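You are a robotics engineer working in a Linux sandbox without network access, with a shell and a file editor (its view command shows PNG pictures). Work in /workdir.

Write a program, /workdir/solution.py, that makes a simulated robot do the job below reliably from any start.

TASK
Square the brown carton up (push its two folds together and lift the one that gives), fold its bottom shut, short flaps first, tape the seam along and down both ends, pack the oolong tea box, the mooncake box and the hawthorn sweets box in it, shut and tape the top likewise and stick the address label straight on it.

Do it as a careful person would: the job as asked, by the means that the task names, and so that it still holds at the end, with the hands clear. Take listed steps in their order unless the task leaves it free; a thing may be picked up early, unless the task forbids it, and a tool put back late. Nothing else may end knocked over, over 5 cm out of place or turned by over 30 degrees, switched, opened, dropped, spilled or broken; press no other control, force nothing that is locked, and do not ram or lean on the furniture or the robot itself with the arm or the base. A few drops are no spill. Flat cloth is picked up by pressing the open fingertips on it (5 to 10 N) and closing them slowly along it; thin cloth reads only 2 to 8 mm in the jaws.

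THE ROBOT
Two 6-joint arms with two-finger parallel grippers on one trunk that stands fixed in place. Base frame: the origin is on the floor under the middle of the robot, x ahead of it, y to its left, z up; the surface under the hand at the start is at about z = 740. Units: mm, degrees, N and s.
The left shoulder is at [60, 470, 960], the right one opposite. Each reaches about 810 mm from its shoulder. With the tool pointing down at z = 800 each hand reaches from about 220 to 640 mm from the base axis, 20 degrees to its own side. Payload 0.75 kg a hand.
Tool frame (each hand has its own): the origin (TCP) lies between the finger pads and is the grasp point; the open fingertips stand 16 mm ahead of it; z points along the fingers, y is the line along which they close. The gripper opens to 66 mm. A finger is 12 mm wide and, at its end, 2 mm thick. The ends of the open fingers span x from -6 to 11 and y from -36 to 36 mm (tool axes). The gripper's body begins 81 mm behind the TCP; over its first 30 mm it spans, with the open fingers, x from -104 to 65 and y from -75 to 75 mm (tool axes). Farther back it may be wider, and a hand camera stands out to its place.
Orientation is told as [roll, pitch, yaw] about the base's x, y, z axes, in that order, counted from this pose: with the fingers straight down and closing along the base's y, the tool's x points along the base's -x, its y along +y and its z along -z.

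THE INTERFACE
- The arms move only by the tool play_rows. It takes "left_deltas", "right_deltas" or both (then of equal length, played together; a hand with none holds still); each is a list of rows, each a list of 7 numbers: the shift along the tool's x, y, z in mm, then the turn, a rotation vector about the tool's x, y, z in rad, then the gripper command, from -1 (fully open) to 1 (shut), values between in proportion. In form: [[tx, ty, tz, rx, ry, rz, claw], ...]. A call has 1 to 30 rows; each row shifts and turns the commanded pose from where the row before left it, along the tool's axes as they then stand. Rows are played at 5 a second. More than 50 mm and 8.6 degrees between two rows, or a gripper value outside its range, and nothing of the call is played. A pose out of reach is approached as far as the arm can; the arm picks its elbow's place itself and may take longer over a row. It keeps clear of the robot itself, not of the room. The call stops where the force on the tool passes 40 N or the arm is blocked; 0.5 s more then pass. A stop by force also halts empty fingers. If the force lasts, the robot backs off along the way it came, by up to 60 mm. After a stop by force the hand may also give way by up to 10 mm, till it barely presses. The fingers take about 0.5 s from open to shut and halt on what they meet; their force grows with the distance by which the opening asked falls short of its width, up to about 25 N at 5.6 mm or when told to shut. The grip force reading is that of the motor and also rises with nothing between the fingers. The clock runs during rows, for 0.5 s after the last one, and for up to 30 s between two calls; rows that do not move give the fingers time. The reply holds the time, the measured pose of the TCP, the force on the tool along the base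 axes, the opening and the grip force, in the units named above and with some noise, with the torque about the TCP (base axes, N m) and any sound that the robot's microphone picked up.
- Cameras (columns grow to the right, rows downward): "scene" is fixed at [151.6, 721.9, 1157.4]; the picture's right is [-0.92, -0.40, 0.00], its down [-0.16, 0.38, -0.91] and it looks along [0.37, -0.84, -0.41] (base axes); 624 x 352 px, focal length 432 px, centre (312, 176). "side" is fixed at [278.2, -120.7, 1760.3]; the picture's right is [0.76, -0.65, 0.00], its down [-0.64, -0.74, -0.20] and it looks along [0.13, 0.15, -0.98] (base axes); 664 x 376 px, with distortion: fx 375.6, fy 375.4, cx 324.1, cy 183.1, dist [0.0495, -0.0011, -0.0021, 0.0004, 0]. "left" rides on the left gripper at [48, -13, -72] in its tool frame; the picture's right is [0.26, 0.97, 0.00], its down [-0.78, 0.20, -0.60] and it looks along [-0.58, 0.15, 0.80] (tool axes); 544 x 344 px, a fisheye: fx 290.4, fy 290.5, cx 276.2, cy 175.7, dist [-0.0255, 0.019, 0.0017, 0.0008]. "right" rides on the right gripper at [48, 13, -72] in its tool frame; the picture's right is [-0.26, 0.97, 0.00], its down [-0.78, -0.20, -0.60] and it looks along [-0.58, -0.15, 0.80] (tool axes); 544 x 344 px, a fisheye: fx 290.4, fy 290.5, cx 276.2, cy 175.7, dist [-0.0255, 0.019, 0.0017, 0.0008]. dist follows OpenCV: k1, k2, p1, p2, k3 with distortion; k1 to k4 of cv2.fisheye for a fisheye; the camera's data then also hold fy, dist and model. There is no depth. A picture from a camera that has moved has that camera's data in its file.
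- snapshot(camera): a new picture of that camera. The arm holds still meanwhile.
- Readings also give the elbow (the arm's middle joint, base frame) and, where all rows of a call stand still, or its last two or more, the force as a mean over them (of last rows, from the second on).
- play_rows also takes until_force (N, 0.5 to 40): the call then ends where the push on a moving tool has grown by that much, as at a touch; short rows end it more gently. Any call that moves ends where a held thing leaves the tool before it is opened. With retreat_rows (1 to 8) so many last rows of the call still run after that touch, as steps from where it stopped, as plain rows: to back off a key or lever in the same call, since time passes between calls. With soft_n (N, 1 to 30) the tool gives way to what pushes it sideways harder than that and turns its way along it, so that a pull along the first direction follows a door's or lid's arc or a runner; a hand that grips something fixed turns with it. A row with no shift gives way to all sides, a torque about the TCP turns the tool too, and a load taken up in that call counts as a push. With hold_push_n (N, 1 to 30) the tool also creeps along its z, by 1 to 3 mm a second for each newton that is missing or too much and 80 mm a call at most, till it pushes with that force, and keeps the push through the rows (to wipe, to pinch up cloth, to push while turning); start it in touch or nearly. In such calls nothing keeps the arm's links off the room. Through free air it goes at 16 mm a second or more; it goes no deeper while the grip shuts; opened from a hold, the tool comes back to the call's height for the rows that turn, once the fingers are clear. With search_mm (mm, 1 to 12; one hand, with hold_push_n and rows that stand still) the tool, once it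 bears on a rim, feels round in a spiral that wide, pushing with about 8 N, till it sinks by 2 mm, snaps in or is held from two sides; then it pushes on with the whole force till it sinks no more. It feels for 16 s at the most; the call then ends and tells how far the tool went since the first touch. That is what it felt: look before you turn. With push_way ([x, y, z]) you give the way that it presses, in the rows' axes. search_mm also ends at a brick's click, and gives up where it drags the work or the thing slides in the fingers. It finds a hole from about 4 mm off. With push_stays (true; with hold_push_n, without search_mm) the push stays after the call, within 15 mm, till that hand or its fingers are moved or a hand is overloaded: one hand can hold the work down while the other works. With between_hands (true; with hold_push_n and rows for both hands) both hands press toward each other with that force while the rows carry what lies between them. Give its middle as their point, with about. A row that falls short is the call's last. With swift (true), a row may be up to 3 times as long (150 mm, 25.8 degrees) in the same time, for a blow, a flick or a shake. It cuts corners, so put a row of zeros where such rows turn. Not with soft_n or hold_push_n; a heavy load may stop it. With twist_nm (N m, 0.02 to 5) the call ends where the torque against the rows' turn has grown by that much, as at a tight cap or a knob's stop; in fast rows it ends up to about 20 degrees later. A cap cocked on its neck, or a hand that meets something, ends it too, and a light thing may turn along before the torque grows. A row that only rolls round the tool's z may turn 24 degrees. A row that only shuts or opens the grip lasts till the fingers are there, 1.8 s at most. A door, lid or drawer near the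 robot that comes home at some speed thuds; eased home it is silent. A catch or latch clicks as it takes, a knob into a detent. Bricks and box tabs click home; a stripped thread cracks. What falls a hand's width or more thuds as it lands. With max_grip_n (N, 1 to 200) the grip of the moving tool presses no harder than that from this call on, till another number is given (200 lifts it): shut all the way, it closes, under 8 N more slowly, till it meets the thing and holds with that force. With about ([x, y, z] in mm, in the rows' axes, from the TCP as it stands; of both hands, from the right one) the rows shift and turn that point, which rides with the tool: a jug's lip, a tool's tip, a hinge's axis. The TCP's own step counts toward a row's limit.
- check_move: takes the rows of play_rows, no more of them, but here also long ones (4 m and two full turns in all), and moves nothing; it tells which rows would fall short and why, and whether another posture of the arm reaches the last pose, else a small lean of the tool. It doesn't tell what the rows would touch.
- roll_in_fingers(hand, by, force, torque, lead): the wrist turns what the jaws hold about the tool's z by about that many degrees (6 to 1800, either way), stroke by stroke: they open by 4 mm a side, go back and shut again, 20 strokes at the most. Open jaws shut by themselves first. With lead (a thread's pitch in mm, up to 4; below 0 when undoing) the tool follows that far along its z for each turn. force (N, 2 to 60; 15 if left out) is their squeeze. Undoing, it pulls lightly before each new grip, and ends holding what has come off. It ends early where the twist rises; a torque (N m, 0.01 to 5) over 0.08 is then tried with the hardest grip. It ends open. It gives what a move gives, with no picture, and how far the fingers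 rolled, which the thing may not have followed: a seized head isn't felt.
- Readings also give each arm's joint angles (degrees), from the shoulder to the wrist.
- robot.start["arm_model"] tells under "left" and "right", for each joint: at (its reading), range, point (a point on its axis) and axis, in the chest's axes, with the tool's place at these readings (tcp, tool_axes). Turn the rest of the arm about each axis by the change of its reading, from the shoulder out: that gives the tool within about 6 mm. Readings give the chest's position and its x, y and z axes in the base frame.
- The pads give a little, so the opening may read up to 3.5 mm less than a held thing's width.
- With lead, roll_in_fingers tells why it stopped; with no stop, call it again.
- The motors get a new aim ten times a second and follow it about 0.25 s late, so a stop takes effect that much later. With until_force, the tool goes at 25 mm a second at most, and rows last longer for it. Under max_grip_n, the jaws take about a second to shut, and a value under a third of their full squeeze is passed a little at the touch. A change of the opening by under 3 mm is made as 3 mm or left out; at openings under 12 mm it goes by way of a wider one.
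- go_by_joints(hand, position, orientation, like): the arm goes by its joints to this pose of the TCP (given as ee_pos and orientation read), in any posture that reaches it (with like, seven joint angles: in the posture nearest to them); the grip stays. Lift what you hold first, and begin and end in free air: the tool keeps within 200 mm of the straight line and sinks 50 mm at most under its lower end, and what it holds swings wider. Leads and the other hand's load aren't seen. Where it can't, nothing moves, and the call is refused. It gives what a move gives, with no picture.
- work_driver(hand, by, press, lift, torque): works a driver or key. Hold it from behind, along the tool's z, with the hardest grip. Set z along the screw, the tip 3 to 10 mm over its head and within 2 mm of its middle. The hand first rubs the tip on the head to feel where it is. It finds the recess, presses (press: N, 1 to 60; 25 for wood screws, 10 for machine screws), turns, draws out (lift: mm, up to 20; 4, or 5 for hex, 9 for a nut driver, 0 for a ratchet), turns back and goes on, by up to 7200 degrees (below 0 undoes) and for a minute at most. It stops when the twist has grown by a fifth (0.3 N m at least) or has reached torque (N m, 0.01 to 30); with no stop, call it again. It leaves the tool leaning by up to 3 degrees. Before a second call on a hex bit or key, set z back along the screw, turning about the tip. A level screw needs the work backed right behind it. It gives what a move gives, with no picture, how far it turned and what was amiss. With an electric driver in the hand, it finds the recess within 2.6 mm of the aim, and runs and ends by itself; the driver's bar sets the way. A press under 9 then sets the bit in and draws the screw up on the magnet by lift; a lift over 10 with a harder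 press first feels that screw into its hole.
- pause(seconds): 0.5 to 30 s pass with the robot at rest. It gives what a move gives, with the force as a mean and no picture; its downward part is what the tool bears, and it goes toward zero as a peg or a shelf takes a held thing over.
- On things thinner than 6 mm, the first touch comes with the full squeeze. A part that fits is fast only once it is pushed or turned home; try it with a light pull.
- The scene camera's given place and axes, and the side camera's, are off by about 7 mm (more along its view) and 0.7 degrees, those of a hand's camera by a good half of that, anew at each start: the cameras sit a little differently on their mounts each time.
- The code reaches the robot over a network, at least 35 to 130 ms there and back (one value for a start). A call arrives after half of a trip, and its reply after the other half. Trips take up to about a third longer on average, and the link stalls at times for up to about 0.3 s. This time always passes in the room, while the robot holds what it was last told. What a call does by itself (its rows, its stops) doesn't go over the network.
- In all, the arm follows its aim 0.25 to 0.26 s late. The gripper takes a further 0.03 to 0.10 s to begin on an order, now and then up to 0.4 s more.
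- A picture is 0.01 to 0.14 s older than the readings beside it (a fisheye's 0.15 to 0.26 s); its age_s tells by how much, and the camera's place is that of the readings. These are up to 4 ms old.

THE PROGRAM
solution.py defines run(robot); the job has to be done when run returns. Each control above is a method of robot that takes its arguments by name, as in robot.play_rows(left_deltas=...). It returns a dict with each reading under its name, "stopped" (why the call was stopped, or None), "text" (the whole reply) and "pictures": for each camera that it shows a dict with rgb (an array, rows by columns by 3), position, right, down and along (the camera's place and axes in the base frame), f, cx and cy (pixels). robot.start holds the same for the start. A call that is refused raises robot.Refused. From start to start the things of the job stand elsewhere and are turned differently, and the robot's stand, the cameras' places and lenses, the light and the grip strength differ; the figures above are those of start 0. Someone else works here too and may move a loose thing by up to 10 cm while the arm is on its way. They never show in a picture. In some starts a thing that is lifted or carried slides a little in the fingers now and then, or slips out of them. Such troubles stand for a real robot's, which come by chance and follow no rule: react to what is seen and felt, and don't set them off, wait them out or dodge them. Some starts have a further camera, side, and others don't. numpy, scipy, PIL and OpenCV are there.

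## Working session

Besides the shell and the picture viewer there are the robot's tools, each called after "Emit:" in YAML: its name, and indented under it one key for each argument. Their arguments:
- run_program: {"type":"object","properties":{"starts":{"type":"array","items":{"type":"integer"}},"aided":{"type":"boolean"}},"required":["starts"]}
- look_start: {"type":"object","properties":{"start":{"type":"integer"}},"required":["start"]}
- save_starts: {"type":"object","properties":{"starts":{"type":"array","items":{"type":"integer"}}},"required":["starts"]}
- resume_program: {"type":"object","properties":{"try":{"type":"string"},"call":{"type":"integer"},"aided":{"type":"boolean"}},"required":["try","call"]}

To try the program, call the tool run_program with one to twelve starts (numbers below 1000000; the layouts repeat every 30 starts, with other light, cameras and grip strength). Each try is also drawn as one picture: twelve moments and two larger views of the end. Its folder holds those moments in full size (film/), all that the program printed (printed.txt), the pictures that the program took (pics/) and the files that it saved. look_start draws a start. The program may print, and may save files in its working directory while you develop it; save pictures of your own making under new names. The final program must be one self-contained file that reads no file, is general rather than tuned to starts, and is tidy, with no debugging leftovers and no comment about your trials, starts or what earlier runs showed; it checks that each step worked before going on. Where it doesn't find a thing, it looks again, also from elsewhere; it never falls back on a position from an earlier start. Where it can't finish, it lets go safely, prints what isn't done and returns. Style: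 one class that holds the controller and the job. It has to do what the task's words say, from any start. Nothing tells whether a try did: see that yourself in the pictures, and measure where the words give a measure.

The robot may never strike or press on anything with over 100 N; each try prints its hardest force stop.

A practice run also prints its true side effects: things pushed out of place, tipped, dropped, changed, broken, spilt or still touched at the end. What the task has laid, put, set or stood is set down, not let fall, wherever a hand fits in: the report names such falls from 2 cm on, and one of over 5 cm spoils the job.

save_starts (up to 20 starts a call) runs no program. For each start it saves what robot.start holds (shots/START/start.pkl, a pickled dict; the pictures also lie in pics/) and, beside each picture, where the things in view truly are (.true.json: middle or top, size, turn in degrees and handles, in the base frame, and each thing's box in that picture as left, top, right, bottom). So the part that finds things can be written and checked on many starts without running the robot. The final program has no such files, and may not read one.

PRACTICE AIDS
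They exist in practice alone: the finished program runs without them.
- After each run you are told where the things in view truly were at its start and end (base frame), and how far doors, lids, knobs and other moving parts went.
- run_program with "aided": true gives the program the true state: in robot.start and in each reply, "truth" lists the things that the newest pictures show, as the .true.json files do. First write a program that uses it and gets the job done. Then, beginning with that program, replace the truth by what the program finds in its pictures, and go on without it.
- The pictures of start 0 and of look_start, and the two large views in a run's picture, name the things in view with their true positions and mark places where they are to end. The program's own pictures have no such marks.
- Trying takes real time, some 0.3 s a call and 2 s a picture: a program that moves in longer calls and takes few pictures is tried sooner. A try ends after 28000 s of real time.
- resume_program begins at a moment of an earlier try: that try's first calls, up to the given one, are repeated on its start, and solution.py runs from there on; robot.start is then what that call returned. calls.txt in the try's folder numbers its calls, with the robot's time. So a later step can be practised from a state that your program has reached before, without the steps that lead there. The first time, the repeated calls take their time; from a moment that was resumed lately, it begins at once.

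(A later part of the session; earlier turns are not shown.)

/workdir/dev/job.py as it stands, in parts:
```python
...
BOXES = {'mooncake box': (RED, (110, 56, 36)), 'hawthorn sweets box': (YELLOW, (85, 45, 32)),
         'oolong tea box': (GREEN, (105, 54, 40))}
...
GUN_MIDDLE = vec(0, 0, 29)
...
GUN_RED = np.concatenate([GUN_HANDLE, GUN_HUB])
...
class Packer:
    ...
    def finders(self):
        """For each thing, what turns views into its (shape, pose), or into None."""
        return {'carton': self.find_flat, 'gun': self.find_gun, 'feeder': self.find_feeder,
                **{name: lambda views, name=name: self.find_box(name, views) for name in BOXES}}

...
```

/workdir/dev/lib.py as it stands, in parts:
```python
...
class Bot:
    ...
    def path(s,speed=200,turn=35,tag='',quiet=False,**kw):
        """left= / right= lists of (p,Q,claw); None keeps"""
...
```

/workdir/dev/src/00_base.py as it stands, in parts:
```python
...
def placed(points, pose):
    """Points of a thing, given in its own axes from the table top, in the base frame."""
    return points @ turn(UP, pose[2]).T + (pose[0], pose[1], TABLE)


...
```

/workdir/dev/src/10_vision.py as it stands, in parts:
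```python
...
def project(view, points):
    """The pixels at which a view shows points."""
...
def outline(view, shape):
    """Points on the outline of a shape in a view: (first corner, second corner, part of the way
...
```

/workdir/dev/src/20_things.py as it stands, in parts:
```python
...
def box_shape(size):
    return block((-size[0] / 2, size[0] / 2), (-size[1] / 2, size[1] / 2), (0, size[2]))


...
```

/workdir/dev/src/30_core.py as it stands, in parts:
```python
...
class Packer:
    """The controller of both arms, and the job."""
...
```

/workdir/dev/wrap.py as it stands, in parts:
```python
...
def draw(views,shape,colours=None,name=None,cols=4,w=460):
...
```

```bash
cd /workdir; cat dev/src/40_table.py; cat dev/wrap.py; cat dev/build.py
```

```text
    # ---------------------------------------------------------------------------- the table

    def survey(self):
        """Calibrates, finds the things, and maps what else stands on the table."""
        views = self.calibrate()
        for name, finder in self.finders().items():
            self.things[name] = finder(views) or self.insist(finder, name)
        known = np.any([footprint(placed(*thing), 10) for thing in self.things.values()], 0)
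        self.table_top = cv2.medianBlur(np.uint8((share(views, 0, (TABLE_TOP,)) > .2) | known), 5) > 0
        behind = room(self.table_top | (PLAN[..., 0] < 500))
        self.furniture = np.where(behind > 0, np.minimum(20 + 1.4 * behind, 270), 0)
        self.furniture[PLAN[..., 0] < SHELF_FRONT] = SHELF_HEIGHT
        self.gun_home = self.things['gun'][1]

    def finders(self):
        """For each thing, what turns views into its (shape, pose), or into None."""
        return {'carton': self.find_flat, 'gun': self.find_gun, 'feeder': self.find_feeder,
                **{name: lambda views, name=name: self.find_box(name, views) for name in BOXES}}

    def find_gun(self, views):
        parts = [(GUN_HANDLE, share(views, 44, (RED,))), (GUN_HUB, share(views, 54, (RED,))),
                 (GUN_ROLL, share(views, 50, (RED, TAPE, YELLOW)))]
        pose, score = search(parts, range(0, 360, 6))
        pose, support = fit(lambda v: placed(GUN_RED + GUN_MIDDLE, v), pose, (15, 15, 8), views, (RED,), NEARBY)
        return (GUN_BULK, pose) if score > .4 and support > .5 else None

    def find_feeder(self, views):
        parts = [(LABEL, share(views, 75, (WHITE,))), (FEEDER, share(views, 60, (WHITE, GREY, DARK)))]
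        pose, score = search(parts, range(-90, 90, 5), room(share(views, 0, (TABLE_TOP,)) > .5) < 70)
        pose, support = fit(lambda v: placed(LABEL, v), pose, (15, 15, 10), views, (WHITE,), NEARBY)
        return (np.concatenate([LABEL, FEEDER]), pose) if score > .5 and support > .5 else None

    def find_box(self, name, views):
        """A box on the table, lying flat or, after a fall, on another face."""
        colour, (length, width, height) = BOXES[name]
        allowed = ~footprint(placed(*self.things['gun']), 10)
        found = []
        for size in (length, width, height), (length, height, width), (width, height, length):
            shape = box_shape(size)
            pose, score = search([(shape, share(views, .8 * size[2], (colour,)))], range(0, 180, 6), allowed)
            pose, support = fit(lambda v: placed(shape, v), pose, (15, 15, 15), views, (colour,), NEARBY)
            if score > .35 and support > .5:
                found.append((support, shape, pose))
                if support > .8:
                    break
        return max(found, key=lambda entry: entry[0])[1:] if found else None

    def relief(self, *without):
        """The height of what stands on each cell of the plan, with a margin round it."""
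        heights = self.furniture
        for name, (shape, pose) in self.things.items():
            if name not in without:
                heights = np.maximum(heights, footprint(placed(shape, pose), 4) * shape[..., 2].max())
        return heights

    def is_clear(self, hand, waypoint, width, relief):
        """Whether a hand reaches a waypoint without meeting anything in a relief."""
        points = waypoint['place'] + hand_points(width) @ waypoint['axes'].T
        return reaches(hand, waypoint) and (points[:, 2] - TABLE - lookup(relief, cells(points), 0)).min() > 3

    # -------------------------------------------------------------------------------- boxes

    def box_grips(self, name, hands, tilts, sideways=(0,)):
        """The ways to take a box across its width, best first: (hand, point, axes) in its own frame."""
        shape, pose = self.things[name]
        length, width, height = np.ptp(shape, axis=(0, 1))
        relief = self.relief(name)
        grips = []
        for hand, tilt, side, shift, flip in itertools.product(hands, tilts, sideways, (0, .25, -.25), (0, 180)):
            axes = turn(UP, flip) @ turn(AHEAD, side) @ turn(LEFTWARD, tilt) @ TOOL_DOWN
            grip = hand, turn(UP, flip) @ vec(shift * length, 0, height - 5 - abs(tilt) / 6), axes
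            if self.can_hold(grip, pose, width, relief):
                roll = inverse(hand, *self.gripping(grip, pose).values())[5]
                cost = abs(tilt) + 2 * abs(side) + 60 * abs(shift) + 40 * (hand == LEFT) + abs(roll) / 50
                grips.append((cost, grip))
        return [grip for _, grip in sorted(grips, key=lambda entry: entry[0])]

    def gripping(self, grip, pose, lift=0):
        _, point, axes = grip
        return aim(placed(point, pose) + UP * lift, turn(UP, pose[2]) @ axes)

    def can_hold(self, grip, pose, width, relief):
        return all(self.is_clear(grip[0], self.gripping(grip, pose, lift), min(66, width + 14), relief)
                   for lift in (0, HOVER))

    def take_box(self, name, grip):
        """Takes a box and lifts it. False, with the hand open above it, if it moved or slipped."""
        hand, (shape, pose) = grip[0], self.things[name]
        width = np.ptp(shape[..., 1])
        self.travel({hand: {**self.gripping(grip, pose, HOVER), 'claw': OPEN}}, rest=2)
        for lift in 36, 0:
            seen, support = fit(lambda v: placed(shape, v), pose, (10, 10, 8), self.look(hand), BOXES[name][:1])
            if support < .5 or norm(seen - pose) > 15:
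                self.go({hand: [self.gripping(grip, pose, HOVER)]})
                return False
            pose = seen
            self.things[name] = shape, pose
            self.go({hand: [self.gripping(grip, pose, 36)]}, rest=1)
            self.settle(hand)
        held = self.move({hand: [self.gripping(grip, pose)]}, CREEP) and self.lag(hand)[2] < 6
        if held:
            self.move({hand: [aim(claw=SHUT)]}, rest=5, max_grip_n=BOX_GRIP)
            held = self.holds(hand, width) and self.move({hand: [self.gripping(grip, pose, HOVER)]})
        if not (held and self.holds(hand, width)):
            self.move({hand: [aim(claw=OPEN), aim(), self.gripping(grip, pose, HOVER)]}, SLOW)
            return False
        return True

    def holds(self, hand, width):
        return abs(self.width(hand) - width + 1.5) < 5

    def release(self, hand, width, lift):
        """Rests what the hand holds on what is under it, opens a little and rises."""
        self.bear({hand: -3 * UP})
        self.go({hand: [aim(claw=max(OPEN, opening(width + 10)))]}, rest=2)
        self.go({hand: [self.shifted(hand, 35 * UP, push=NO_PUSH)]}, SLOW)
        self.go({hand: [self.shifted(hand, (lift - 35) * UP)]})

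    def find_again(self, name):
        self.retire(*HANDS)
        self.things[name] = self.insist(self.finders()[name], name)

    def parking(self, name, grip, zone):
        """The best pose outside a zone at which a grip can set a box down, and the right hand take it."""
        shape, _ = self.things[name]
        relief = self.relief(name)
        space = room((relief > 0) | ~self.table_top | zone)
        rim = corners(np.linspace(-1, 1, 5), (-1, 0, 1), (0,)) * np.ptp(shape, axis=(0, 1)) / 2
        poses = corners(np.arange(280, 540, 20), np.arange(-560, 100, 20), np.arange(-180, 180, 30))
        free = np.array([lookup(space, cells(placed(rim, pose)), 0).min() for pose in poses])
        cost = norm(poses[:, :2] - PARKING) - 8 * np.minimum(free, 45)
        cost += np.abs(wrap(poses[:, 2] - self.things[name][1][2])) / 4
        upright = RIGHT, UP * shape[..., 2].max(), TOOL_DOWN
        for pose in poses[free > 12][np.argsort(cost[free > 12])]:
            if self.can_hold(grip, pose, 60, relief) and self.can_hold(upright, (*pose[:2], wrap(pose[2], 180)), 60, relief):
                return pose
        return None

    def shift_box(self, name, zone):
        """One try at moving a box out of a zone, to where the right hand takes it from straight above."""
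        grips = self.box_grips(name, HANDS, (0, 15, -15, 30, -30, 45, -45, 55, -55), (0, 10, -10))
        for keep_out, grip in itertools.product((zone, False), grips[:4]):
            pose = self.parking(name, grip, keep_out)
            if pose is not None:
                break
        else:
            return
        hand, shape = grip[0], self.things[name][0]
        width = np.ptp(shape[..., 1])
        if self.take_box(name, grip) and self.carry(hand, self.gripping(grip, pose, HOVER), width):
            if self.move({hand: [self.gripping(grip, pose, 30)]}) and self.move({hand: [self.gripping(grip, pose, 2)]}, CREEP):
                self.release(hand, width, HOVER)
                self.things[name] = shape, pose
                if hand == LEFT:
                    self.retire(LEFT)
                return
            self.move({hand: [aim(claw=OPEN), aim(), self.gripping(grip, pose, HOVER)]}, SLOW)
        self.find_again(name)

    def carry(self, hand, target, width):
        """Travels with something in the hand. False if it slipped out."""
        try:
            self.travel({hand: target})
        except RuntimeError:
            if self.width(hand) > width - 6 and 'force' in str(self.reading['stopped']):
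                raise
            return False
        return self.holds(hand, width)

    def clear_zone(self, zone):
        """Moves the boxes that are in a zone, or that the right hand cannot take from straight above."""
        for attempt in range(10):
            awkward = [name for name in BOXES if (footprint(placed(*self.things[name])) & zone).any()
                       or not self.box_grips(name, (RIGHT,), (PACKING_TILT,))]
            if not awkward:
                return
            awkward.sort(key=lambda name: norm(self.things[name][1][:2] - PARKING))
            self.shift_box(awkward[attempt // 4 % len(awkward)], zone)
        raise RuntimeError('a box is in the way')

    # ---------------------------------------------------------------------- the flat carton

    def plan_slide(self):
        """Poses along which the flat carton slides, clear of what must stay, to where it can be squared."""
        start = self.things['carton'][1]
        space = room(self.relief('carton', *BOXES) > 0)
        places = corners(np.arange(320, 520, 10), np.arange(-40, 260, 10))
        angles = np.linspace(start[2], SQUARING_POSE[2], 5 + int(abs(start[2] - SQUARING_POSE[2]) / 7))[1:]

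        def crowding(points, angle):
            spots = places[:, None] + (points @ turn(UP, angle).T)[:, :2]
            return 30 * np.maximum(0, 22 - lookup(space, cells(spots), 0).min(1)) ** 2

        steps = norm(places[:, None] - places) ** 2
        cost, parents = norm(places - start[:2]) ** 2, []
        for angle in angles[:-1]:
            total = (cost + crowding(FLAT_RIM, angle))[:, None] + steps
            parents.append(total.argmin(0))
            cost = total.min(0)
        cost += crowding(SQUARING_ROOM, angles[-1]) + 2 * norm(places - SQUARING_POSE[:2]) ** 2
        path = [cost.argmin()]
        for parent in parents[::-1]:
            path.insert(0, parent[path[0]])
        return np.vstack([start, np.column_stack([places[path], angles])])

    def slide(self, path):
        """Slides the flat carton along a path of poses under two fingertips."""
        spoke = 90 - (path[-1, 2] - path[0, 2]) / 2 - path[0, 2]
        paths = {}
        for hand in HANDS:
            spots = [placed(SIDE[hand] * 90 * heading(spoke) + 10 * UP, pose) for pose in path]
            home = unit((SHOULDER[hand] - np.mean(spots, 0)) * (1, 1, 0))
            for tilt in range(5, 60, 5):
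                axes = leaning(home, tilt, -SIDE[hand] * AHEAD)
                if all(reaches(hand, tip_aim(spot + UP * lift, axes), 8) for spot in spots for lift in (0, HOVER)):
                    break
            paths[hand] = [tip_aim(spot + UP * 6 * sin(tilt), axes, SHUT) for spot in spots]
        self.travel({hand: {**paths[hand][0], 'place': paths[hand][0]['place'] + UP * HOVER} for hand in HANDS})
        self.go({hand: [self.shifted(hand, (25 - HOVER) * UP)] for hand in HANDS})
        self.go({hand: [self.shifted(hand, -22 * UP)] for hand in HANDS}, CREEP)
        self.bear({hand: -6 * UP for hand in HANDS})
        start = {hand: self.goal[hand]['place'] - paths[hand][0]['place'] for hand in HANDS}
        self.go({hand: [aim(point['place'] + start[hand]) for point in paths[hand][1:]] for hand in HANDS}, SLOW)
        self.go({hand: [aim(push=NO_PUSH), self.shifted(hand, HOVER * UP)] for hand in HANDS})

    def lay_out(self):
        """Brings the flat carton to where it can be squared, with the boxes out of the way."""
        for _ in range(8):
            path = self.plan_slide()
            zone = np.any([footprint(placed(FLAT, pose), 12) for pose in path[1:]], 0)
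            zone |= footprint(placed(FINGER_LANE, path[-1]), 12) | (norm(PLAN - WORK_POSE[:2]) < 150)
            self.clear_zone(zone)
            self.retire(*HANDS)
            views = self.look()
            moved = False
            for name, finder in self.finders().items():
                before = self.things[name][1]
                self.things[name] = finder(views) or self.things[name]
                moved |= norm(self.things[name][1][:2] - before[:2]) > 15
            if moved:
                continue
            if norm(path[-1, :2] - path[0, :2]) < 18 and abs(path[-1, 2] - path[0, 2]) < 6:
                return
            self.slide(path[np.abs(path[:, 2] - path[0, 2]) < 56])
            self.find_again('carton')
        raise RuntimeError('the flat carton does not come into place')

"""dev wrapper: state saving for resume, truth, pictures"""
import sys,os,pickle,glob,time,traceback; sys.path.insert(0,'/workdir/dev')
import job; from job import *
np.set_printoptions(precision=1,suppress=True,linewidth=170)
class Spy:
    def __init__(s,robot): s.r=robot; s.start=robot.start; s.Refused=robot.Refused; s.n=0; s.truth={}; s.last=robot.start; s.note(robot.start)
    def note(s,r):
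        for t in r.get('truth',[]): s.truth[t['name']]=t
        if 'left_ee_pos' in r: s.last=r
    def __getattr__(s,k):
        def call(**kw):
            r=getattr(s.r,k)(**kw); s.n+=1; s.note(r)
            if k!='snapshot':
                odd=[l[:200] for l in r['text'].split('\n') if l and not l.startswith(('left_','right_','clock','chest','left joints','right joints','stops so far'))]
                if odd: print('   !!#%d'%s.n,odd)
            return r
        return call
def key(r): return np.r_[r['clock']*8,np.array(r['left_ee_pos'])+r['right_ee_pos'],r['left_joint angles']]
def begin(robot,cls=Packer):
    spy=Spy(robot); P=cls(spy); P.done=0
    if robot.start['clock']>0:
        fs=sorted(glob.glob('/workdir/dev/st2/*.key'),key=os.path.getmtime,reverse=True)
        f=min(fs,key=lambda f:np.abs(np.loadtxt(f)-key(robot.start)).sum().round()); st=pickle.load(open(f[:-4]+'.pkl','rb'))
        spy.n,spy.truth=st.pop('_n'),st.pop('_truth'); P.__dict__.update(st); P.reading=robot.start
    return P
def mark(P,tag=''):
    if getattr(P,'dry',False): return
    P.wait(.5); os.makedirs('/workdir/dev/st2',exist_ok=True); f='/workdir/dev/st2/%d_%d'%(time.time()*100,P.robot.n)
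    st={k:v for k,v in P.__dict__.items() if k not in('robot',) and not callable(v)}; st['reading']={k:v for k,v in P.reading.items() if k not in('pictures',)}
    pickle.dump(dict(st,_n=P.robot.n,_truth=P.robot.truth),open(f+'.pkl','wb')); np.savetxt(f+'.key',key(P.reading))
    print('== call %d t=%.0f %s'%(P.robot.n,P.reading['clock'],tag))
def show(P,tag='',hs=HANDS):
    f=lambda v:' '.join('%.0f'%x for x in v)
    print('  #%d'%P.robot.n,tag,' || '.join('%s %s lag %s F %s w %.1f'%(h[0],f(P.pose(h)[0]),f(P.lag(h)),f(P.reading.get(h+'_mean force',P.reading[h+'_wrist_force'])),P.width(h)) for h in hs))
def ang(P):
    T=P.robot.truth; c=T.get('brown carton',{})
    print('      T',c.get('centre'),c.get('yaw'),c.get('tilt'),' '.join(''.join(w[0] if w!='back' else 'k' for w in n.split()[2:] if w!='flap')+'=%d'%t['now'] for n,t in sorted(T.items()) if 'now' in t))
def tell(P,*keys):
    for n,t in P.robot.truth.items():
        if any(k in n for k in keys) and 'goal' not in n: print('      T',n.replace('brown carton ',''),t.get('centre',t.get('top')),*[f'{k}={t[k]}' for k in('yaw','tilt','now','foot_top_z') if k in t])
def trueflat(P):
    from pnp import truepose
    v=truepose(P.robot.truth); return vec(*(v[:2]+70*heading(v[2])[:2]),v[2])
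def draw(views,shape,colours=None,name=None,cols=4,w=460):
    ims=[]
    for v in views:
        im=cv2.resize(v['rgb'][...,::-1],None,fx=2,fy=2)
        for s in (shape if isinstance(shape,list) else [shape]):
            for u in outline(v,s)[1]: cv2.circle(im,tuple(np.int32((u+.25)*2*16)),24,(255,0,255),-1,cv2.LINE_AA,4)
        ims.append(cv2.resize(im,(w,w*344//544),interpolation=cv2.INTER_AREA))
    ims+=[ims[0]*0]*(-len(ims)%cols); cv2.imwrite(name,np.vstack([np.hstack(ims[i:i+cols]) for i in range(0,len(ims),cols)]))
import glob
open('/workdir/dev/job.py','w').write(''.join(open(f).read() for f in sorted(glob.glob('/workdir/dev/src/*.py'))))
```

```bash
cd /workdir; for n in 029 033 034; do echo "#### $n"; cat runs/${n}_start7/solution.py; done; cat solution.py; cat dev/dry2.py
```

```text
#### 029
import sys; sys.path.insert(0,'/workdir/dev')
from lib import *
def run(robot):
    b=Bot(robot); E=A(-6,0,16); ex=A(0,-1,0); H=A(416,-2,743)
    def R(th,pre,sh,t=36):
        rad=ex*np.cos(np.radians(th))+UP*np.sin(np.radians(th)); Q=rpy(0,-t,90)
        return (H+ex*sh+rad*(146-pre)-Q@E,Q)
    b.pause(12); b.ang()
    b.path(right=[R(t,0,30) for t in (135,125,115,105,95)]+[R(88,-15,30),R(80,-50,30)],speed=60); b.ang()
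    b.pause(3); b.ang(); b.snap('scene','sq',1.5)
#### 033
import sys; sys.path.insert(0,'/workdir/dev')
from lib import *
def run(robot):
    b=Bot(robot); C=A(416,131,813); g=40
    def hand(h,c,a,gap):
        s=1 if h=='left' else -1; R=rot('y',a)
        u=R@rot('y',-30)@A(0,0,-1); z=A(0,-s,0)*np.cos(np.radians(g))+u*np.sin(np.radians(g))
        x=-unit(u-z*(z@u)); Q=np.array([x,np.cross(z,x),z]).T
        return (c+R@A(0,s*(103+gap),22)-Q@A(6,0,16),Q,-1.)
    both=lambda L:{h:[hand(h,*w) for w in L] for h in SH}
    T=A(400,50,861); o=-12
    for w in [(C,0,o),(C+UP*40,0,o),(C+UP*90,30,o),(T+UP*50,60,o),(T+UP*25,90,o)]:
        b.path(**both([w]),speed=100); b.ang()
        if w[1]>0 and b.truth['brown carton']['centre'][2]<745 and not DRY: return
    b.snap('scene','t1',1.5)
    b.path(**both([(T-UP*4,90,o)]),speed=40); b.ang()
    b.path(**both([(T,90,40)]),speed=80); b.ang()
    b.snap('scene','t2',1.5)
#### 034
import sys; sys.path.insert(0,'/workdir/dev')
from lib import *
def run(robot):
    b=Bot(robot); L='left'
    Q=lambda a:rot('y',a)@frame(hd(-20),UP)
    p=A(343,127,888)
    swing(b,left=(A(330,330,1010),Q(30),-1.))
    b.path(left=[(A(265,160,950),Q(25)),(A(270,150,898),Q(22)),(A(310,135,892),Q(17))],quiet=True)
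    b.go(L,p,Q(10),speed=80); b.settle(L,p,speed=80); b.ang()
    b.go(L,c=1.,max_grip_n=200); b.pause(.5); b.show('grip',[L]); b.ang()
    for a,w in((25,A(350,125,960)),(60,A(400,110,1010)),(100,A(460,90,980))):
        b.go(L,w,Q(a),speed=100); b.ang(); b.tell('back wall')
    b.snap('scene','t1',1.5)
    b.go(L,A(460,90,932),speed=40); b.ang()
    b.go(L,None,Q(92),speed=40); b.ang()
    b.go(L,c=0.); b.pause(.5); b.by(L,-80*b.cmd[L][1][:,2],speed=80); b.ang()
    b.snap('scene','t2',1.5)
import sys; sys.path.insert(0,'/workdir/dev')
from wrap import *
import lib
np.set_printoptions(precision=2)
def run(robot):
    P=begin(robot); log=[]
    def rec(tag):
        for h in HANDS:
            q=P.read_joints(h); F=P.reading.get(h+'_mean force',P.reading[h+'_wrist_force']); T=P.reading[h+'_wrist_torque']
            log.append((h,q,inverse(h,*P.command[h],q),F,T,tag,P.lag(h)))
        pickle.dump(log,open('log.pkl','wb'))
    def Q(h,c,t=25): 
        u=unit(vec(*(c-SHOULDER[h])[:2],0)); return frame(u*sin(t)-UP*cos(t),np.cross(UP,u))
    c={LEFT:vec(500,250,740),RIGHT:vec(450,-200,740)}
    P.travel({h:tip_aim(c[h]+UP*150,Q(h,c[h]),SHUT) for h in HANDS}); rec('hi')
    for z in (20,12,8,6,4,2,0):
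        P.go({h:[tip_aim(c[h]+UP*z,Q(h,c[h]))] for h in HANDS},SLOW,rest=2); rec(z)
    for F in ((0,0,-3),(0,0,-6),(3,0,-6),(-3,0,-6),(0,3,-6),(0,-3,-6),(0,0,-6),(0,0,-3),(0,0,0),(0,0,3),(0,0,6),(0,0,9)):
        if not P.move({h:[tip_aim(c[h],Q(h,c[h]),push=vec(*F))] for h in HANDS},CREEP,rest=2): break
        rec(F)
    P.go({h:[P.shifted(h,UP*100,push=NO_PUSH)] for h in HANDS})
    f=vec(422,38,755); at=lambda h,f,a:f+heading(a)*SIDE[h]*100
    QQ={h:Q(h,at(h,f,90)) for h in HANDS}
    P.go({h:[tip_aim(at(h,f,90)+UP*60,QQ[h]),tip_aim(at(h,f,90)+UP*5,QQ[h])] for h in HANDS},SLOW)
    P.go({h:[tip_aim(at(h,f,90),QQ[h],push=-UP*4)] for h in HANDS},CREEP); show(P,'on')
    for g,a in ((vec(-40,0,0),90),(vec(-40,60,0),90),(vec(-40,60,0),105),(vec(-40,60,0),120)):
        P.go({h:[tip_aim(at(h,f+g,a),QQ[h])] for h in HANDS},SLOW); show(P,a); print(trueflat(P))
    P.go({h:[P.shifted(h,UP*100,push=NO_PUSH)] for h in HANDS}); print(trueflat(P))
"""kinematic dry run of the real program on saved start pictures: python3 dev/dry2.py first_step last_step starts..."""
import sys,pickle,copy; sys.path.insert(0,'/workdir/dev')
from wrap import *
def arm(h,q,w=40):
    e,wr,_,_,Q=links(h,q); p=wr+200*Q[:,2]; t=np.linspace(0,1,9)[:,None]
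    P=hand_points(w); mid=np.concatenate([corners((0,),(-50,0,50),(-97,)),corners((-92,),(0,),(-130,)),corners((0,),(0,),(-30,-60,-130,-170,-210))])
    X=np.concatenate([p+P@Q.T,p+mid@Q.T,e+(wr-e)*t,SHOULDER[h]+(e-SHOULDER[h])*t]); return X,np.r_[np.zeros(len(P)),22,22,22,28,15,25,35,35,38,np.full(18,38)]
class Dry(Packer):
    dry=True
    def __init__(s,n):
        st=pickle.load(open(f'/workdir/shots/{n}/start.pkl','rb')); s.rows=0; s.calls=0; s.pics=0; s.worst={}; s.n=n
        class R:
            start=st; Refused=KeyError; n=0; truth={}
            def snapshot(r,camera): return dict(pictures=st['pictures'])
            def play_rows(r,**k):
                s.calls+=1; rows=next(v for a,v in k.items() if 'deltas' in a); s.rows+=len(rows)+3
                for a,v in k.items():
                    if 'deltas' in a:
                        v=np.array(v); assert norm(v[:,:3]).max()<50 and np.degrees(norm(v[:,3:6]).max())<8.6,(norm(v[:,:3]).max(),np.degrees(norm(v[:,3:6]).max()))
                s.check(); return dict(st,stopped=None,text='heard: rip snap')
            def go_by_joints(r,**k): s.calls+=1; s.rows+=10; return dict(st,stopped=None,text='')
            def pause(r,seconds): s.rows+=5*seconds; return dict(st,stopped=None,text='')
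        s.ready=False; s.track={h:[] for h in HANDS}; super().__init__(R()); s.V=Packer.look(s); s.ready=True; s.step=''
    def joints(s,h): return s.goal[h]['q'] if s.ready else super().joints(h)
    def row_to(s,h,g): s.track[h].append(g); return super().row_to(h,g)
    def note(s,k,v,info=''):
        if v<s.worst.get(k,(1e9,))[0]: s.worst[k]=(v,s.step,info)
    def check(s):
        fn=[f.name for f in traceback.extract_stack() if f.filename.endswith('job.py') and f.name not in('move','go')][-2:]; s.step='.'.join(fn)
        rel=None if s.furniture is None else s.relief('carton',*BOXES,*(['gun'] if 'gun' in s.step or 'tape' in s.step else []),*(['feeder'] if 'label' in s.step else []))
        for i in range(max(map(len,s.track.values()))):
            G={h:s.track[h][i] if s.track[h] else s.goal[h] for h in HANDS}; B={h:arm(h,G[h]['q'],33*(1-G[h]['claw'])) for h in HANDS}
            if getattr(s,'gun_grip',None) is not None:
                p,Q=s.gun_grip; X=np.concatenate([corners(np.linspace(-150,-30,5),(-19,),(0,)),corners((35,),(8,),(0,))+33*np.array([heading(a) for a in range(0,360,45)]),corners((100,140),(-45,),(0,))])
                B[LEFT]=(np.vstack([B[LEFT][0],G[LEFT]['place']+(p+X@Q.T)@G[LEFT]['axes'].T]),np.r_[B[LEFT][1],np.full(5,18),np.full(10,28)])
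            D=norm(B[LEFT][0][:,None]-B[RIGHT][0])-B[LEFT][1][:,None]-B[RIGHT][1]; s.note('arms',D.min(),np.unravel_index(D.argmin(),D.shape))
            for h in HANDS:
                if not s.track[h]: continue
                s.note('joint',joint_margin(G[h]['q']),(h[0],G[h]['q'].round())); s.note('q6',abs(G[h]['q'][4]),h[0])
                if rel is not None:
                    X,r=B[h]; H=lookup(rel,cells(X),0); c=np.where((H>0)|(np.arange(len(X))>19),X[:,2]-r-TABLE-H,99); s.note('room',c.min(),(h[0],int(c.argmin()),X[c.argmin()].round()))
        s.track={h:[] for h in HANDS}
    def calibrate(s):
        s.adjust=lambda *a:True; s.insist=lambda f,n:f(s.V) or print('MISSING',n) or {'gun':(GUN_BULK,vec(450,400,10)),'feeder':(np.concatenate([LABEL,FEEDER]),vec(600,-250,0))}.get(n) or (box_shape(BOXES[n][1]),vec(330,-450,0)); super().calibrate(); return s.V
    def survey(s):
        super().survey(); s.finders=lambda:{n:(lambda V,n=n:s.things[n]) for n in s.things}; s.insist=lambda f,n:f(s.V); job.fit=lambda f,g,*a,**k:(np.array(g,float),1.)
    def look(s,*c): s.pics+=len(c) or 4; return s.V
    def holds(s,*a): return True
    def slide(s,path): super().slide(path); s.things['carton']=(FLAT,path[-1]); s.paths.append(path)
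    def shift_box(s,n,z): b=s.things[n][1]; super().shift_box(n,z); s.moves.append((n[:3],b.round(),s.things[n][1].round()))
realfit=job.fit
def picture(P,start):
    im=np.dstack([255-np.minimum(P.furniture,120)*1.5]*3).astype(np.uint8); im[P.table_top]=(200,255,200)
    for T,c in((start,(255,0,0)),(P.things,(0,0,255))):
        for s,p in T.values(): cv2.polylines(im,list(np.int32(cells(placed(s,p)))),True,c)
    for path in P.paths:
        for p in path: cv2.polylines(im,[np.int32(cells(placed(block((-170,170),(-121,121),(0,1))[4],p)))],True,(0,160,160))
    im=im[::-1,::-1][20:,30:-10].copy(); cv2.putText(im,str(P.n),(2,14),0,.5,(0,0,0)); return im
def report(P,tag):
    print(tag,'t=%d calls %d pics %d'%(P.rows/5,P.calls,P.pics),*['%s %.0f'%(k,v[0])+(' <%s %s>'%v[1:] if v[0]<{'arms':20,'joint':3,'q6':7,'room':8}[k] else '') for k,v in sorted(P.worst.items())]); P.worst={}
if __name__=='__main__':
    ims=[]
    for n in map(int,sys.argv[1:]) if sys.argv[1:] else range(30):
        job.fit=realfit; P=Dry(n); P.paths=[]; P.moves=[]
        try:
            P.survey(); start=dict(P.things); P.lay_out()
        except RuntimeError as e: print('FAIL',e)
        report(P,'%2d moves %d slides %d end %s'%(n,len(P.moves),len(P.paths),P.things['carton'][1].round())); ims.append(picture(P,start))
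        P.robot=None; pickle.dump({k:v for k,v in P.__dict__.items() if not callable(v) and k not in('V','robot')},open(f'/tmp/lay{n}.pkl','wb'))
    ims+=[ims[0]*0]*(-len(ims)%6); cv2.imwrite('/workdir/v/m.png',np.vstack([np.hstack(ims[i:i+6]) for i in range(0,len(ims),6)]))
```

View /workdir/start0/pics/000_scene.png

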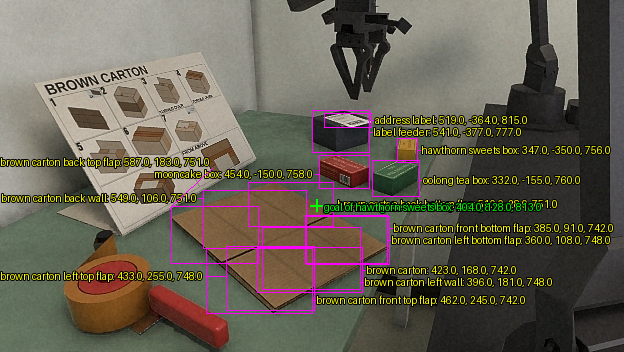

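```bash
cd /workdir; for n in 026 028 035 037 038; do echo "#### $n"; cat runs/${n}_start7/solution.py | grep -v "^import\|^from"; done
```

```text
#### 026
def run(robot):
    b=Bot(robot); tl,tr=14,40
    c=b.truth['brown carton']; C=A(*c['centre']); C[2]=740; ex=hd(c['yaw']); Z=rot('z',c['yaw']+90); E=A(-6,0,16)
    QL=Z@rpy(0,-tl,-90); QR=Z@rpy(0,-tr,90)
    lf=C-100*ex; rf=C+240*ex; H=C+100*ex+UP*3
    L=lambda d,z:lf-ex*d+UP*z-QL@E; R=lambda d,z:rf+ex*d+UP*z-QR@E
    b.path(left=[(L(12,150),QL,.4),(L(12,40),)],right=[(R(12,150),QR,.4),(R(12,40),)],quiet=True)
    b.path(left=[(L(12,2),QL)],right=[(R(12,4),QR)],speed=100,quiet=True)
    b.press({'left':-UP,'right':-UP},n=3,rows=7)
    pl,pr=b.cmd['left'][0]+ex*28,b.cmd['right'][0]-ex*40
    b.path(left=[(pl,)],right=[(pr,)],speed=60); b.ang()
    b.path(right=[(pr+UP*50-ex*8,)],speed=60); b.ang()
    if b.truth['brown carton left wall']['now']<5: return
    def R(th,pre,tan=0):
        rad=ex*np.cos(np.radians(th))+UP*np.sin(np.radians(th)); Q=Z@rpy(0,-np.interp(th,[0,70,135],[tr,tr,20]),90)
        return (H+rad*(140-pre)-Q@E,Q)
    def Lw(th):
        Q=Z@rpy(0,-np.interp(th,[30,80],[tl,33]),-90); return (pl+QL@A(0,0,16)-Q@A(0,0,16)-ex*np.interp(th,[30,80],[0,8]),Q)
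    for ths in ([25,35],[50,65,80],[92,100]):
        b.path(left=[Lw(t) for t in ths],right=[R(t,np.interp(t,[20,60,90],[28,18,10])) for t in ths],speed=80,tag=str(ths[-1])); b.ang()
    b.snap('scene','s105',1.5)
    p=b.cmd['left'][0]
    b.path(left=[(p-ex*35+UP*30,),(p-ex*110+UP*200,)],quiet=True);b.ang()
    for ths in ([115,125],[135]):
        b.path(right=[R(t,8) for t in ths],speed=80,tag=str(ths[-1])); b.ang()
    b.snap('scene','s135',1.5)
    b.path(right=[R(t,0) for t in (125,115,105,95)]+[R(85,-15),R(85,-60)],speed=80); b.ang()
    b.pause(3); b.ang()
#### 028
def run(robot):
    b=Bot(robot); E=A(-6,0,16); ex=A(0,-1,0); H=A(416,-2,743)
    def R(th,pre,sh,t=36):
        rad=ex*np.cos(np.radians(th))+UP*np.sin(np.radians(th)); Q=rpy(0,-t,90)
        return (H+ex*sh+rad*(146-pre)-Q@E,Q)
    b.path(right=[R(125,10,-4),R(135,6,10)],speed=60); b.ang()
    b.path(right=[R(145,3,30)],speed=60); b.ang()
    b.path(right=[R(160,0,55)],speed=60); b.ang(); b.snap('scene','s160',1.5)
    b.path(right=[R(t,0,55) for t in (145,130,115)],speed=80); b.ang()
    b.path(right=[R(t,0,55) for t in (105,95)]+[R(88,-15,55),R(80,-50,55)],speed=80); b.ang()
    b.pause(3); b.ang()
#### 035
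def run(robot):
    b=Bot(robot); L='left'
    b.by(L,UP*50,quiet=True)
    C=A(372,90.5,908); S={'left':1,'right':-1}
    def hand(h,th,r=45,off=5,tilt=25):
        s=S[h]; t=np.radians(th); Q=rot('y',-10)@rot('x',-s*tilt)@R0
        p=C+A(10,s*(100-r*np.sin(t)+off*np.cos(t)),r*np.cos(t)+off*np.sin(t))
        return (tip(p,Q),Q,1.)
    both=lambda W:{h:[hand(h,*w) for w in W] for h in SH}
    swing(b,**{h:hand(h,0,130,40) for h in SH})
    b.path(**both([(0,45,25)]),speed=100)
    for th in (10,30,50,70,90,110,125,140,150):
        b.path(**both([(th-10,),(th,)]),speed=60,quiet=th not in(30,90,140,150)); b.ang()
    b.snap('scene','t1',1.5)
    b.pause(4); b.show(); b.ang()
    b.path(**both([(120,),(90,),(60,)]),speed=60); b.ang()
    b.path(**both([(0,100,10)]),speed=100,quiet=True); b.pause(5); b.ang()
    b.snap('scene','t2',1.5)
#### 037
def run(robot):
    b=Bot(robot); L='left'
    C=A(372,90.5,908); S={'left':1,'right':-1}
    def hand(h,th,r=45,off=5,tilt=25):
        s=S[h]; t=np.radians(th); Q=rot('y',-10)@rot('x',-s*tilt)@R0
        p=C+A(25,s*(100-r*np.sin(t)+off*np.cos(t)),r*np.cos(t)+off*np.sin(t))
        return (tip(p,Q),Q,1.)
    both=lambda W:{h:[hand(h,*w) for w in W] for h in SH}
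    for th in (150,160,170,180):
        b.path(**both([(th,50,5,10)]),speed=60,quiet=th<170); b.ang()
    b.pause(3); b.ang()
    b.path(**both([(140,50,5,10),(110,45,5,18),(80,),(50,)]),speed=100,quiet=True); b.ang()
    b.pause(5); b.ang()
    b.path(**both([(80,),(110,45,5,18),(140,50,5,10),(170,50,5,10)]),speed=100); b.ang()
    b.pause(15); b.ang()
    b.path(**both([(140,50,5,10),(110,45,5,18),(80,),(50,)]),speed=100,quiet=True); b.ang()
    b.path(**both([(0,100,10)]),speed=100,quiet=True); b.pause(10); b.ang()
#### 038
def run(robot):
    b=Bot(robot); L='left'; R='right'
    C=A(381.5,83,912); S={'left':1,'right':-1}; Z=rot('z',-1)
    QQ={L:Z@rpy(0,-33,-90),R:Z@rpy(0,-38,90)}
    def hand(h,th,r=52,off=5,y=None):
        s=S[h]; t=np.radians(th); Q=QQ[h]
        if y is None: y=np.interp(th,[40,90],[0,10])
        p=C+Z@A(s*(70-r*np.sin(t)+off*np.cos(t)),s*y,r*np.cos(t)+off*np.sin(t))
        return (tip(p,Q),Q,1.)
    both=lambda W:{h:[hand(h,*w) for w in W] for h in SH}
    b.path(left=[(A(400,260,1080),None)],right=[(A(340,-90,1080),None)],quiet=True)
    swing(b,**{h:hand(h,0,130,40,70) for h in SH},quiet=True)
    b.path(**both([(0,110,30),(0,42,30)]),speed=100,quiet=True)
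    for th in (10,30,50,70,90,100,108):
        if b.path(**both([(th-10,),(th,)]),speed=60,quiet=th not in(30,50,70,100,108)): return
        b.ang()
    b.snap('scene','t1',1.5)
    b.path(**both([(80,),(50,),(20,)]),speed=60,quiet=True); b.ang()
    b.pause(3); b.ang()
```

```bash
cd /workdir; for n in 039 040 041 042 043; do echo "#### $n"; cat runs/${n}_start7/solution.py | grep -v "^import\|^from"; done; sed -n 1,200p dev/lay.py | head -30; python3 - <<'E'
import json
t=json.load(open('/workdir/shots/7/pics/000_scene.true.json')) if False else None
import glob; print(glob.glob('/workdir/shots/7/*'))
E
```

```text
#### 039
def run(robot):
    b=Bot(robot); L='left'; R='right'
    C=A(372.5,82,915); d=hd(99); n=hd(9)
    Q=rot('z',9)@rpy(0,-48,90)
    b.by(L,-UP*7,quiet=True)
    b.go(R,tip(C-18*n-60*d-UP*2,Q),Q,speed=60); b.ang()
    b.go(R,tip(C-60*d,Q),Q,-.1,speed=30); b.ang()
    b.go(R,tip(C-60*d-UP*26,Q),speed=30); b.ang()
    b.by(L,UP*90,speed=60,quiet=True); b.show('',[R]); b.ang()
    g=A(436,356,769); G=rot('z',12); al=np.radians(55)
    Qg=frame(A(np.cos(al),0,-np.sin(al)),A(0,1,0)); pg=A(-55,-19,-7); b.mem['grip']=(pg,Qg)
    p=g+G@pg; Q=G@Qg
    b.go(L,A(400,300,1020),quiet=True)
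    swing(b,left=(p+UP*120,Q,-.6),quiet=True); b.go(L,p+UP*35,speed=100,quiet=True); b.settle(L,p,Q,speed=60)
    b.go(L,c=1,quiet=True); b.pause(1); b.show('grip',[L])
    b.by(L,UP*280,speed=120,quiet=True); gunrep(b,d); b.ang()
    def gun(w,beta):
        G=gunR(d,beta); return (w+G@(pg-ROLLER),G@Qg)
    b.path(left=[gun(C+d*120+UP*70,40),gun(C+d*15+UP*50,15)],speed=120); gunrep(b,d)
    b.path(left=[gun(C+d*15+UP*12,15)],speed=60); gunrep(b,d)
    b.path(left=[gun(C+d*15-UP*12,15)],speed=40); gunrep(b,d); b.ang(); b.snap('scene','t0',1.5)
    b.path(left=[gun(C+d*90-UP*12,15)],speed=40); gunrep(b,d); b.ang(); b.snap('scene','t1',1.5); b.snap('right','t2',1.5)
    print([n for n in b.truth if 'carton' not in n])
#### 040
def run(robot):
    b=Bot(robot); L='left'; R='right'
    C=A(369.5,76.5,915); d=hd(105); n=hd(15); pg,Qg=b.mem['grip']
    def gun(s,z,beta):
        G=gunR(d,beta); return (C+d*s+UP*z+G@(pg-ROLLER),G@Qg)
    def rep():
        if DRY: return
        p,Q=b.at(L); c,G=truegun(b,Q@Qg.T); w=c+G@ROLLER-C
        print('   roller s,n,z',A(w@d,w@n,w[2]),'beta %.0f'%np.degrees(np.arctan2(-G[:,0]@d,-G[2,0])),'F d,n,z',A(b.force(L)@d,b.force(L)@n,b.force(L)[2]),'w',b.r['left_width'],b.truth['brown carton']['centre'])
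    for i,w in enumerate([(105,-4,25),(118,-4,45),(116,-25,65),(106,-50,70),(106,-70,70),(106,-70,50),(106,-70,30),(106,-70,15),(150,-70,15),(180,0,15)]):
        b.path(left=[gun(*w)],speed=50,quiet=True); print(w,end=''); rep()
        if i in(2,4,6,8,9): b.snap('scene',f't{i}',1.3)
    b.by(R,UP*90,speed=60,quiet=True); b.pause(3); b.ang(); b.snap('scene','t10',1.3)
#### 041
def run(robot):
    b=Bot(robot); L='left'; R='right'
    b.by(L,A(170,60,60),speed=150,quiet=True); b.pause(.5); b.snap('scene','t0',2)
    b.by(R,A(0,20,60),quiet=True); b.pause(.5); b.snap(R,'t1',2)
    print([t for t in b.truth.values() if 'tape' in t['name'] or 'inside' in t['name']])
#### 042
def run(robot):
    b=Bot(robot); L='left'; R='right'
    def Q(a,t): return rot('z',a)@rot('y',t)@frame(A(1,0,0),SG*UP)
    c=A(651,-282,815); u=hd(11); p=c-57*u+2*u
    C=A(372.5,71,915); d=hd(104)
    for SG in (): span(R,[(p-50*u+UP*100,Q(11,25)),(p,Q(11,15)),(p-90*u+UP*200,Q(11,15)),(C-55*d+UP*20,Q(104,20))],SG)
    SG=-1
    b.go(R,A(400,-200,1050),quiet=True)
    w=(p-50*u+UP*100,Q(11,25)); b.joints(R,*w,like=tolike(iknear(R,*w,A(-23,17,123,-25,-27,108)),R)); b.go(R,c=0.,quiet=True)
    b.go(R,p-45*u,Q(11,15),quiet=True); b.settle(R,p-45*u+UP*4,quiet=True); b.by(R,45*u,speed=50); b.settle(R,p+UP*4); b.snap(R,'t0',1.5)
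    b.go(R,c=1.); b.pause(1); b.tell('label'); b.snap(R,'t1',1.5)
    b.by(R,-40*u+UP*8,speed=40); b.tell('label'); b.snap('scene','t2',1.5)
    b.by(R,-60*u+UP*20,speed=40); b.tell('label')
    b.by(R,UP*170); b.tell('label'); b.snap(R,'t3',1.5); b.snap('scene','t4',1.5)
    b.go(R,C-55*d+UP*80,Q(104,20)); b.tell('label'); b.snap('scene','t5',1.5)
#### 043
def run(robot):
    b=Bot(robot); L='left'; R='right'
    def Q(a,t): return rot('z',a)@rot('y',t)@frame(A(1,0,0),-UP)
    C=A(372.5,71,915); d=hd(104); n=hd(14); E=C+57*d-12*n
    for i,a in enumerate((45,35,25,15,5,0)):
        w=E+115*(-d*np.cos(np.radians(a))+UP*np.sin(np.radians(a)))
        b.go(R,w,Q(106,22),speed=40); b.tell('address')
        if i in (2,5): b.snap('scene',f't{i}',1.5)
    b.go(R,c=.6); b.pause(1); b.tell('address'); b.snap('scene','t6',1.5)
    b.by(R,-d*35+UP*5,speed=30); b.tell('address'); b.snap('scene','t7',1.5)
    b.by(R,UP*80,speed=60); b.tell('address'); b.snap('scene','t8',1.5)
    b.go(R,C+UP*60,Q(104,55),1.,speed=80,quiet=True);  b.go(R,C-UP*8,speed=40); b.pause(1); b.by(R,UP*80,speed=60); b.tell('address'); b.snap('scene','t9',1.5)
import sys; sys.path.insert(0,'/workdir/dev')
from lib import *
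import glob
def truth(s):
    return {t['name']:t for f in sorted(glob.glob(f'/workdir/shots/{s}/pics/*.true.json')) for t in json.load(open(f))['things']}
def rect(c,yaw,x0,x1,y0,y1): return np.array([np.array(c[:2])+hd(yaw)[:2]*a+hd(yaw+90)[:2]*b for a,b in((x0,y0),(x1,y0),(x1,y1),(x0,y1))])
if __name__=='__main__':
    tiles=[]
    for s in range(30):
        T=truth(s); im=np.full((170,250,3),255,np.uint8); k=.22
        px=lambda P:np.int32(np.c_[125-P[:,1]*k,170-(P[:,0]-150)*k]*16)
        for x in range(200,901,100): cv2.line(im,(0,int(170-(x-150)*k)),(250,int(170-(x-150)*k)),(225,225,225))
        for y in range(-500,501,100): cv2.line(im,(int(125-y*k),0),(int(125-y*k),170),(225,225,225) if y else (150,150,150))
        for n,t in T.items():
            if 'centre' not in t or 'size' not in t or 'goal' in n: continue
            a,b=t['size'][0]/2,t['size'][1]/2; R=rect(t['centre'],t['yaw'],-a,a,-b,b)
            col={'oolong':(0,150,0),'moonca':(0,0,200),'hawtho':(0,190,220),'label ':(60,60,60),'addres':(200,200,0),'red ta':(0,100,255),'brown ':(40,90,140)}.get(n[:6],(200,0,200))
            if n=='brown carton': R=rect(t['centre'],t['yaw'],-100,240,-120,120); cv2.polylines(im,[px(rect(t['centre'],t['yaw'],-100,40,-120,-50))],True,col,1,cv2.LINE_AA,4)
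            cv2.polylines(im,[px(R)],True,col,1,cv2.LINE_AA,4)
        cv2.putText(im,str(s),(2,12),0,.45,(0,0,0)); im[-1]=0; im[:,-1]=0; tiles.append(im)
    cv2.imwrite('/workdir/v/m.png',np.vstack([np.hstack(tiles[i:i+6]) for i in range(0,30,6)]))
    print(set(n for s in range(30) for n in truth(s)))
['/workdir/shots/7/start.pkl', '/workdir/shots/7/pics']
```

```bash
cd /workdir; python3 dev/build.py; cat > /tmp/t1.py <<'E'
import sys; sys.path.insert(0,'/workdir/dev')
from wrap import *
D=pickle.load(open('/workdir/runs/045_start7/views.pkl','rb')); V=D['V']; T=D['truth']
print([v['camera'] for v in V], V[0].keys())
st=pickle.load(open('/workdir/shots/7/start.pkl','rb'))
class R: start=st
P=Packer(R())
real=job.fit
def f(*a,**k):
    r=real(*a,**k); print('    fit',np.array(a[1]),'->',r[0],'%.2f'%r[1]); return r
job.fit=f
rs=job.search
def s(*a,**k):
    r=rs(*a,**k); print('    search',r[0],'%.2f'%r[1]); return r
job.search=s
for VV in V,V[-4:]:
  for n,fd in P.finders().items():
    t=time.process_time(); r=fd(VV); print(n,None if r is None else r[1],'%.1fs'%(time.process_time()-t))
    if r is not None: P.things[n]=r
for n,t in (T.items() if isinstance(T,dict) else [(t['name'],t) for t in T]):
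    if 'carton ' not in n and 'goal' not in n: print(n,t.get('centre'),t.get('yaw'),t.get('size'))
draw(V[-4:]+V[:4],[placed(*t) for t in P.things.values()],name='/workdir/v/m.png',cols=4)
E
python3 /tmp/t1.py
```

```text
['left', 'right', 'left', 'right', 'left', 'right', 'left', 'right', 'left', 'right', 'left', 'right', 'left', 'right', 'scene', 'side'] dict_keys(['position', 'right', 'down', 'along', 'f', 'cx', 'cy', 'fy', 'dist', 'model', 'age_s', 'rgb', 'camera', 'told', 'q', 'eye', 'axes', 'colour', 'light'])
    search [424.  36.  92.] 0.93
    fit [424.  36.  92.] -> [421.6  36.6  92.7] 0.82
    fit [421.6  36.6 272.7] -> [421.5  36.5 272.3] 0.98
carton [421.5  36.5 -87.7] 0.6s
    search [436. 352.  12.] 0.63
    fit [436. 352.  12.] -> [436.6 356.2  12.2] 0.75
gun [436.6 356.2  12.2] 0.9s
    search [ 648. -280.   10.] 0.74
    fit [ 648. -280.   10.] -> [ 646.8 -283.3   11. ] 0.93
feeder [ 646.8 -283.3   11. ] 0.7s
    search [ 452. -352.   78.] 0.75
    fit [ 452. -352.   78.] -> [ 456.8 -357.2   76.3] 0.92
mooncake box [ 456.8 -357.2   76.3] 0.3s
    search [ 316. -400.   84.] 0.42
    fit [ 316. -400.   84.] -> [ 318.5 -437.4   94.6] 0.49
    search [ 316. -376.   84.] 0.42
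    fit [ 316. -376.   84.] -> [ 314.6 -382.7   85.3] 0.19
    search [ 316. -292.   78.] 0.33
    fit [ 316. -292.   78.] -> [ 314.9 -326.1   75.6] 0.10
hawthorn sweets box None 0.9s
    search [ 336. -268.   60.] 0.65
    fit [ 336. -268.   60.] -> [ 334.8 -269.9   60.5] 0.84
oolong tea box [ 334.8 -269.9   60.5] 0.3s
    search [424.  36.  92.] 0.88
    fit [424.  36.  92.] -> [421.5  37.2  93.2] 0.91
    fit [421.5  37.2 273.2] -> [421.5  36.7 272.3] 0.99
carton [421.5  36.7 -87.7] 0.3s
    search [436. 352.  12.] 0.63
    fit [436. 352.  12.] -> [434.  363.1  12.6] 0.78
gun [434.  363.1  12.6] 0.7s
    search [ 648. -284.   10.] 0.74
    fit [ 648. -284.   10.] -> [ 647.3 -282.9   11.2] 0.96
feeder [ 647.3 -282.9   11.2] 0.4s
    search [ 452. -356.   78.] 0.70
    fit [ 452. -356.   78.] -> [ 456.7 -358.6   76.7] 0.88
mooncake box [ 456.7 -358.6   76.7] 0.2s
    search [ 320. -432.   96.] 0.52
    fit [ 320. -432.   96.] -> [ 319.1 -436.    94.9] 0.66
    search [ 316. -408.   90.] 0.56
    fit [ 316. -408.   90.] -> [ 315.5 -434.1   97.2] 0.60
    search [ 312. -292.   90.] 0.46
    fit [ 312. -292.   90.] -> [ 311.8 -321.2   80.2] 0.21
hawthorn sweets box [ 319.1 -436.    94.9] 0.5s
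    search [ 332. -268.   66.] 0.70
    fit [ 332. -268.   66.] -> [ 335.3 -269.2   60.7] 0.88
oolong tea box [ 335.3 -269.2   60.7] 0.1s
brown carton [420.0, 109.0, 742.0] -88.0 [200.0, 101.0, 4.0]
oolong tea box [336.0, -268.0, 760.0] 60.0 [105.0, 54.0, 40.0]
mooncake box [459.0, -354.0, 758.0] 76.0 [110.0, 56.0, 36.0]
hawthorn sweets box [320.0, -436.0, 756.0] -87.0 [85.0, 45.0, 32.0]
address label [651.0, -282.0, 815.0] -79.0 [76.0, 114.0, 0.0]
red tape gun [436.0, 356.0, 769.0] 12.0 [307.0, 125.0, 58.0]
label feeder [676.0, -277.0, 777.0] -79.0 [120.0, 118.0, 75.0]
leaflet [777.0, 131.0, 873.0] -92.0 [420.0, 193.0, 265.0]
```

```bash
cd /workdir; cat >> dev/wrap.py <<'E'
PAL=np.array([(150,200,150),(60,100,150),(0,140,255),(0,255,255),(0,0,255),(0,130,0),(128,128,128),(0,0,0),(255,255,255)],np.uint8)
def crops(views,shape,name,size=220,cols=6,classes=True,pad=20):
    ims=[]
    for v in views:
        px=project(v,shape.reshape(-1,3)); c=(px.max(0)+px.min(0))/2; r=np.ptp(px,axis=0).max()/2+pad
        if not(0<c[0]<v['rgb'].shape[1] and 0<c[1]<v['rgb'].shape[0]): continue
        k=size/(2*r); M=np.array([[k,0,size/2-k*c[0]],[0,k,size/2-k*c[1]]])
        for src in (v['rgb'][...,::-1],PAL[v['colour']])[:1+classes]:
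            im=cv2.warpAffine(src,M,(size,size))
            for u in outline(v,shape)[1]: cv2.circle(im,tuple(np.int32((M@np.r_[u,1])*16)),20,(255,0,255),-1,cv2.LINE_AA,4)
            ims.append(im)
    ims+=[ims[0]*0]*(-len(ims)%cols); cv2.imwrite(name,np.vstack([np.hstack(ims[i:i+cols]) for i in range(0,len(ims),cols)]))
E
cat >> /tmp/t1.py <<'E'
crops(V,placed(box_shape(BOXES['hawthorn sweets box'][1]),(320,-436,93)),'/workdir/v/a.png',size=150,cols=8)
crops(V,placed(GUN_RED+GUN_MIDDLE,(436,356,12)),'/workdir/v/b.png',size=150,cols=8)
E
python3 /tmp/t1.py >/dev/null; python3 -c "
import cv2,numpy as np
cv2.imwrite('/workdir/v/m.png',np.vstack([cv2.imread('/workdir/v/a.png'),cv2.imread('/workdir/v/b.png')]))"
```

```text
(no output)
```

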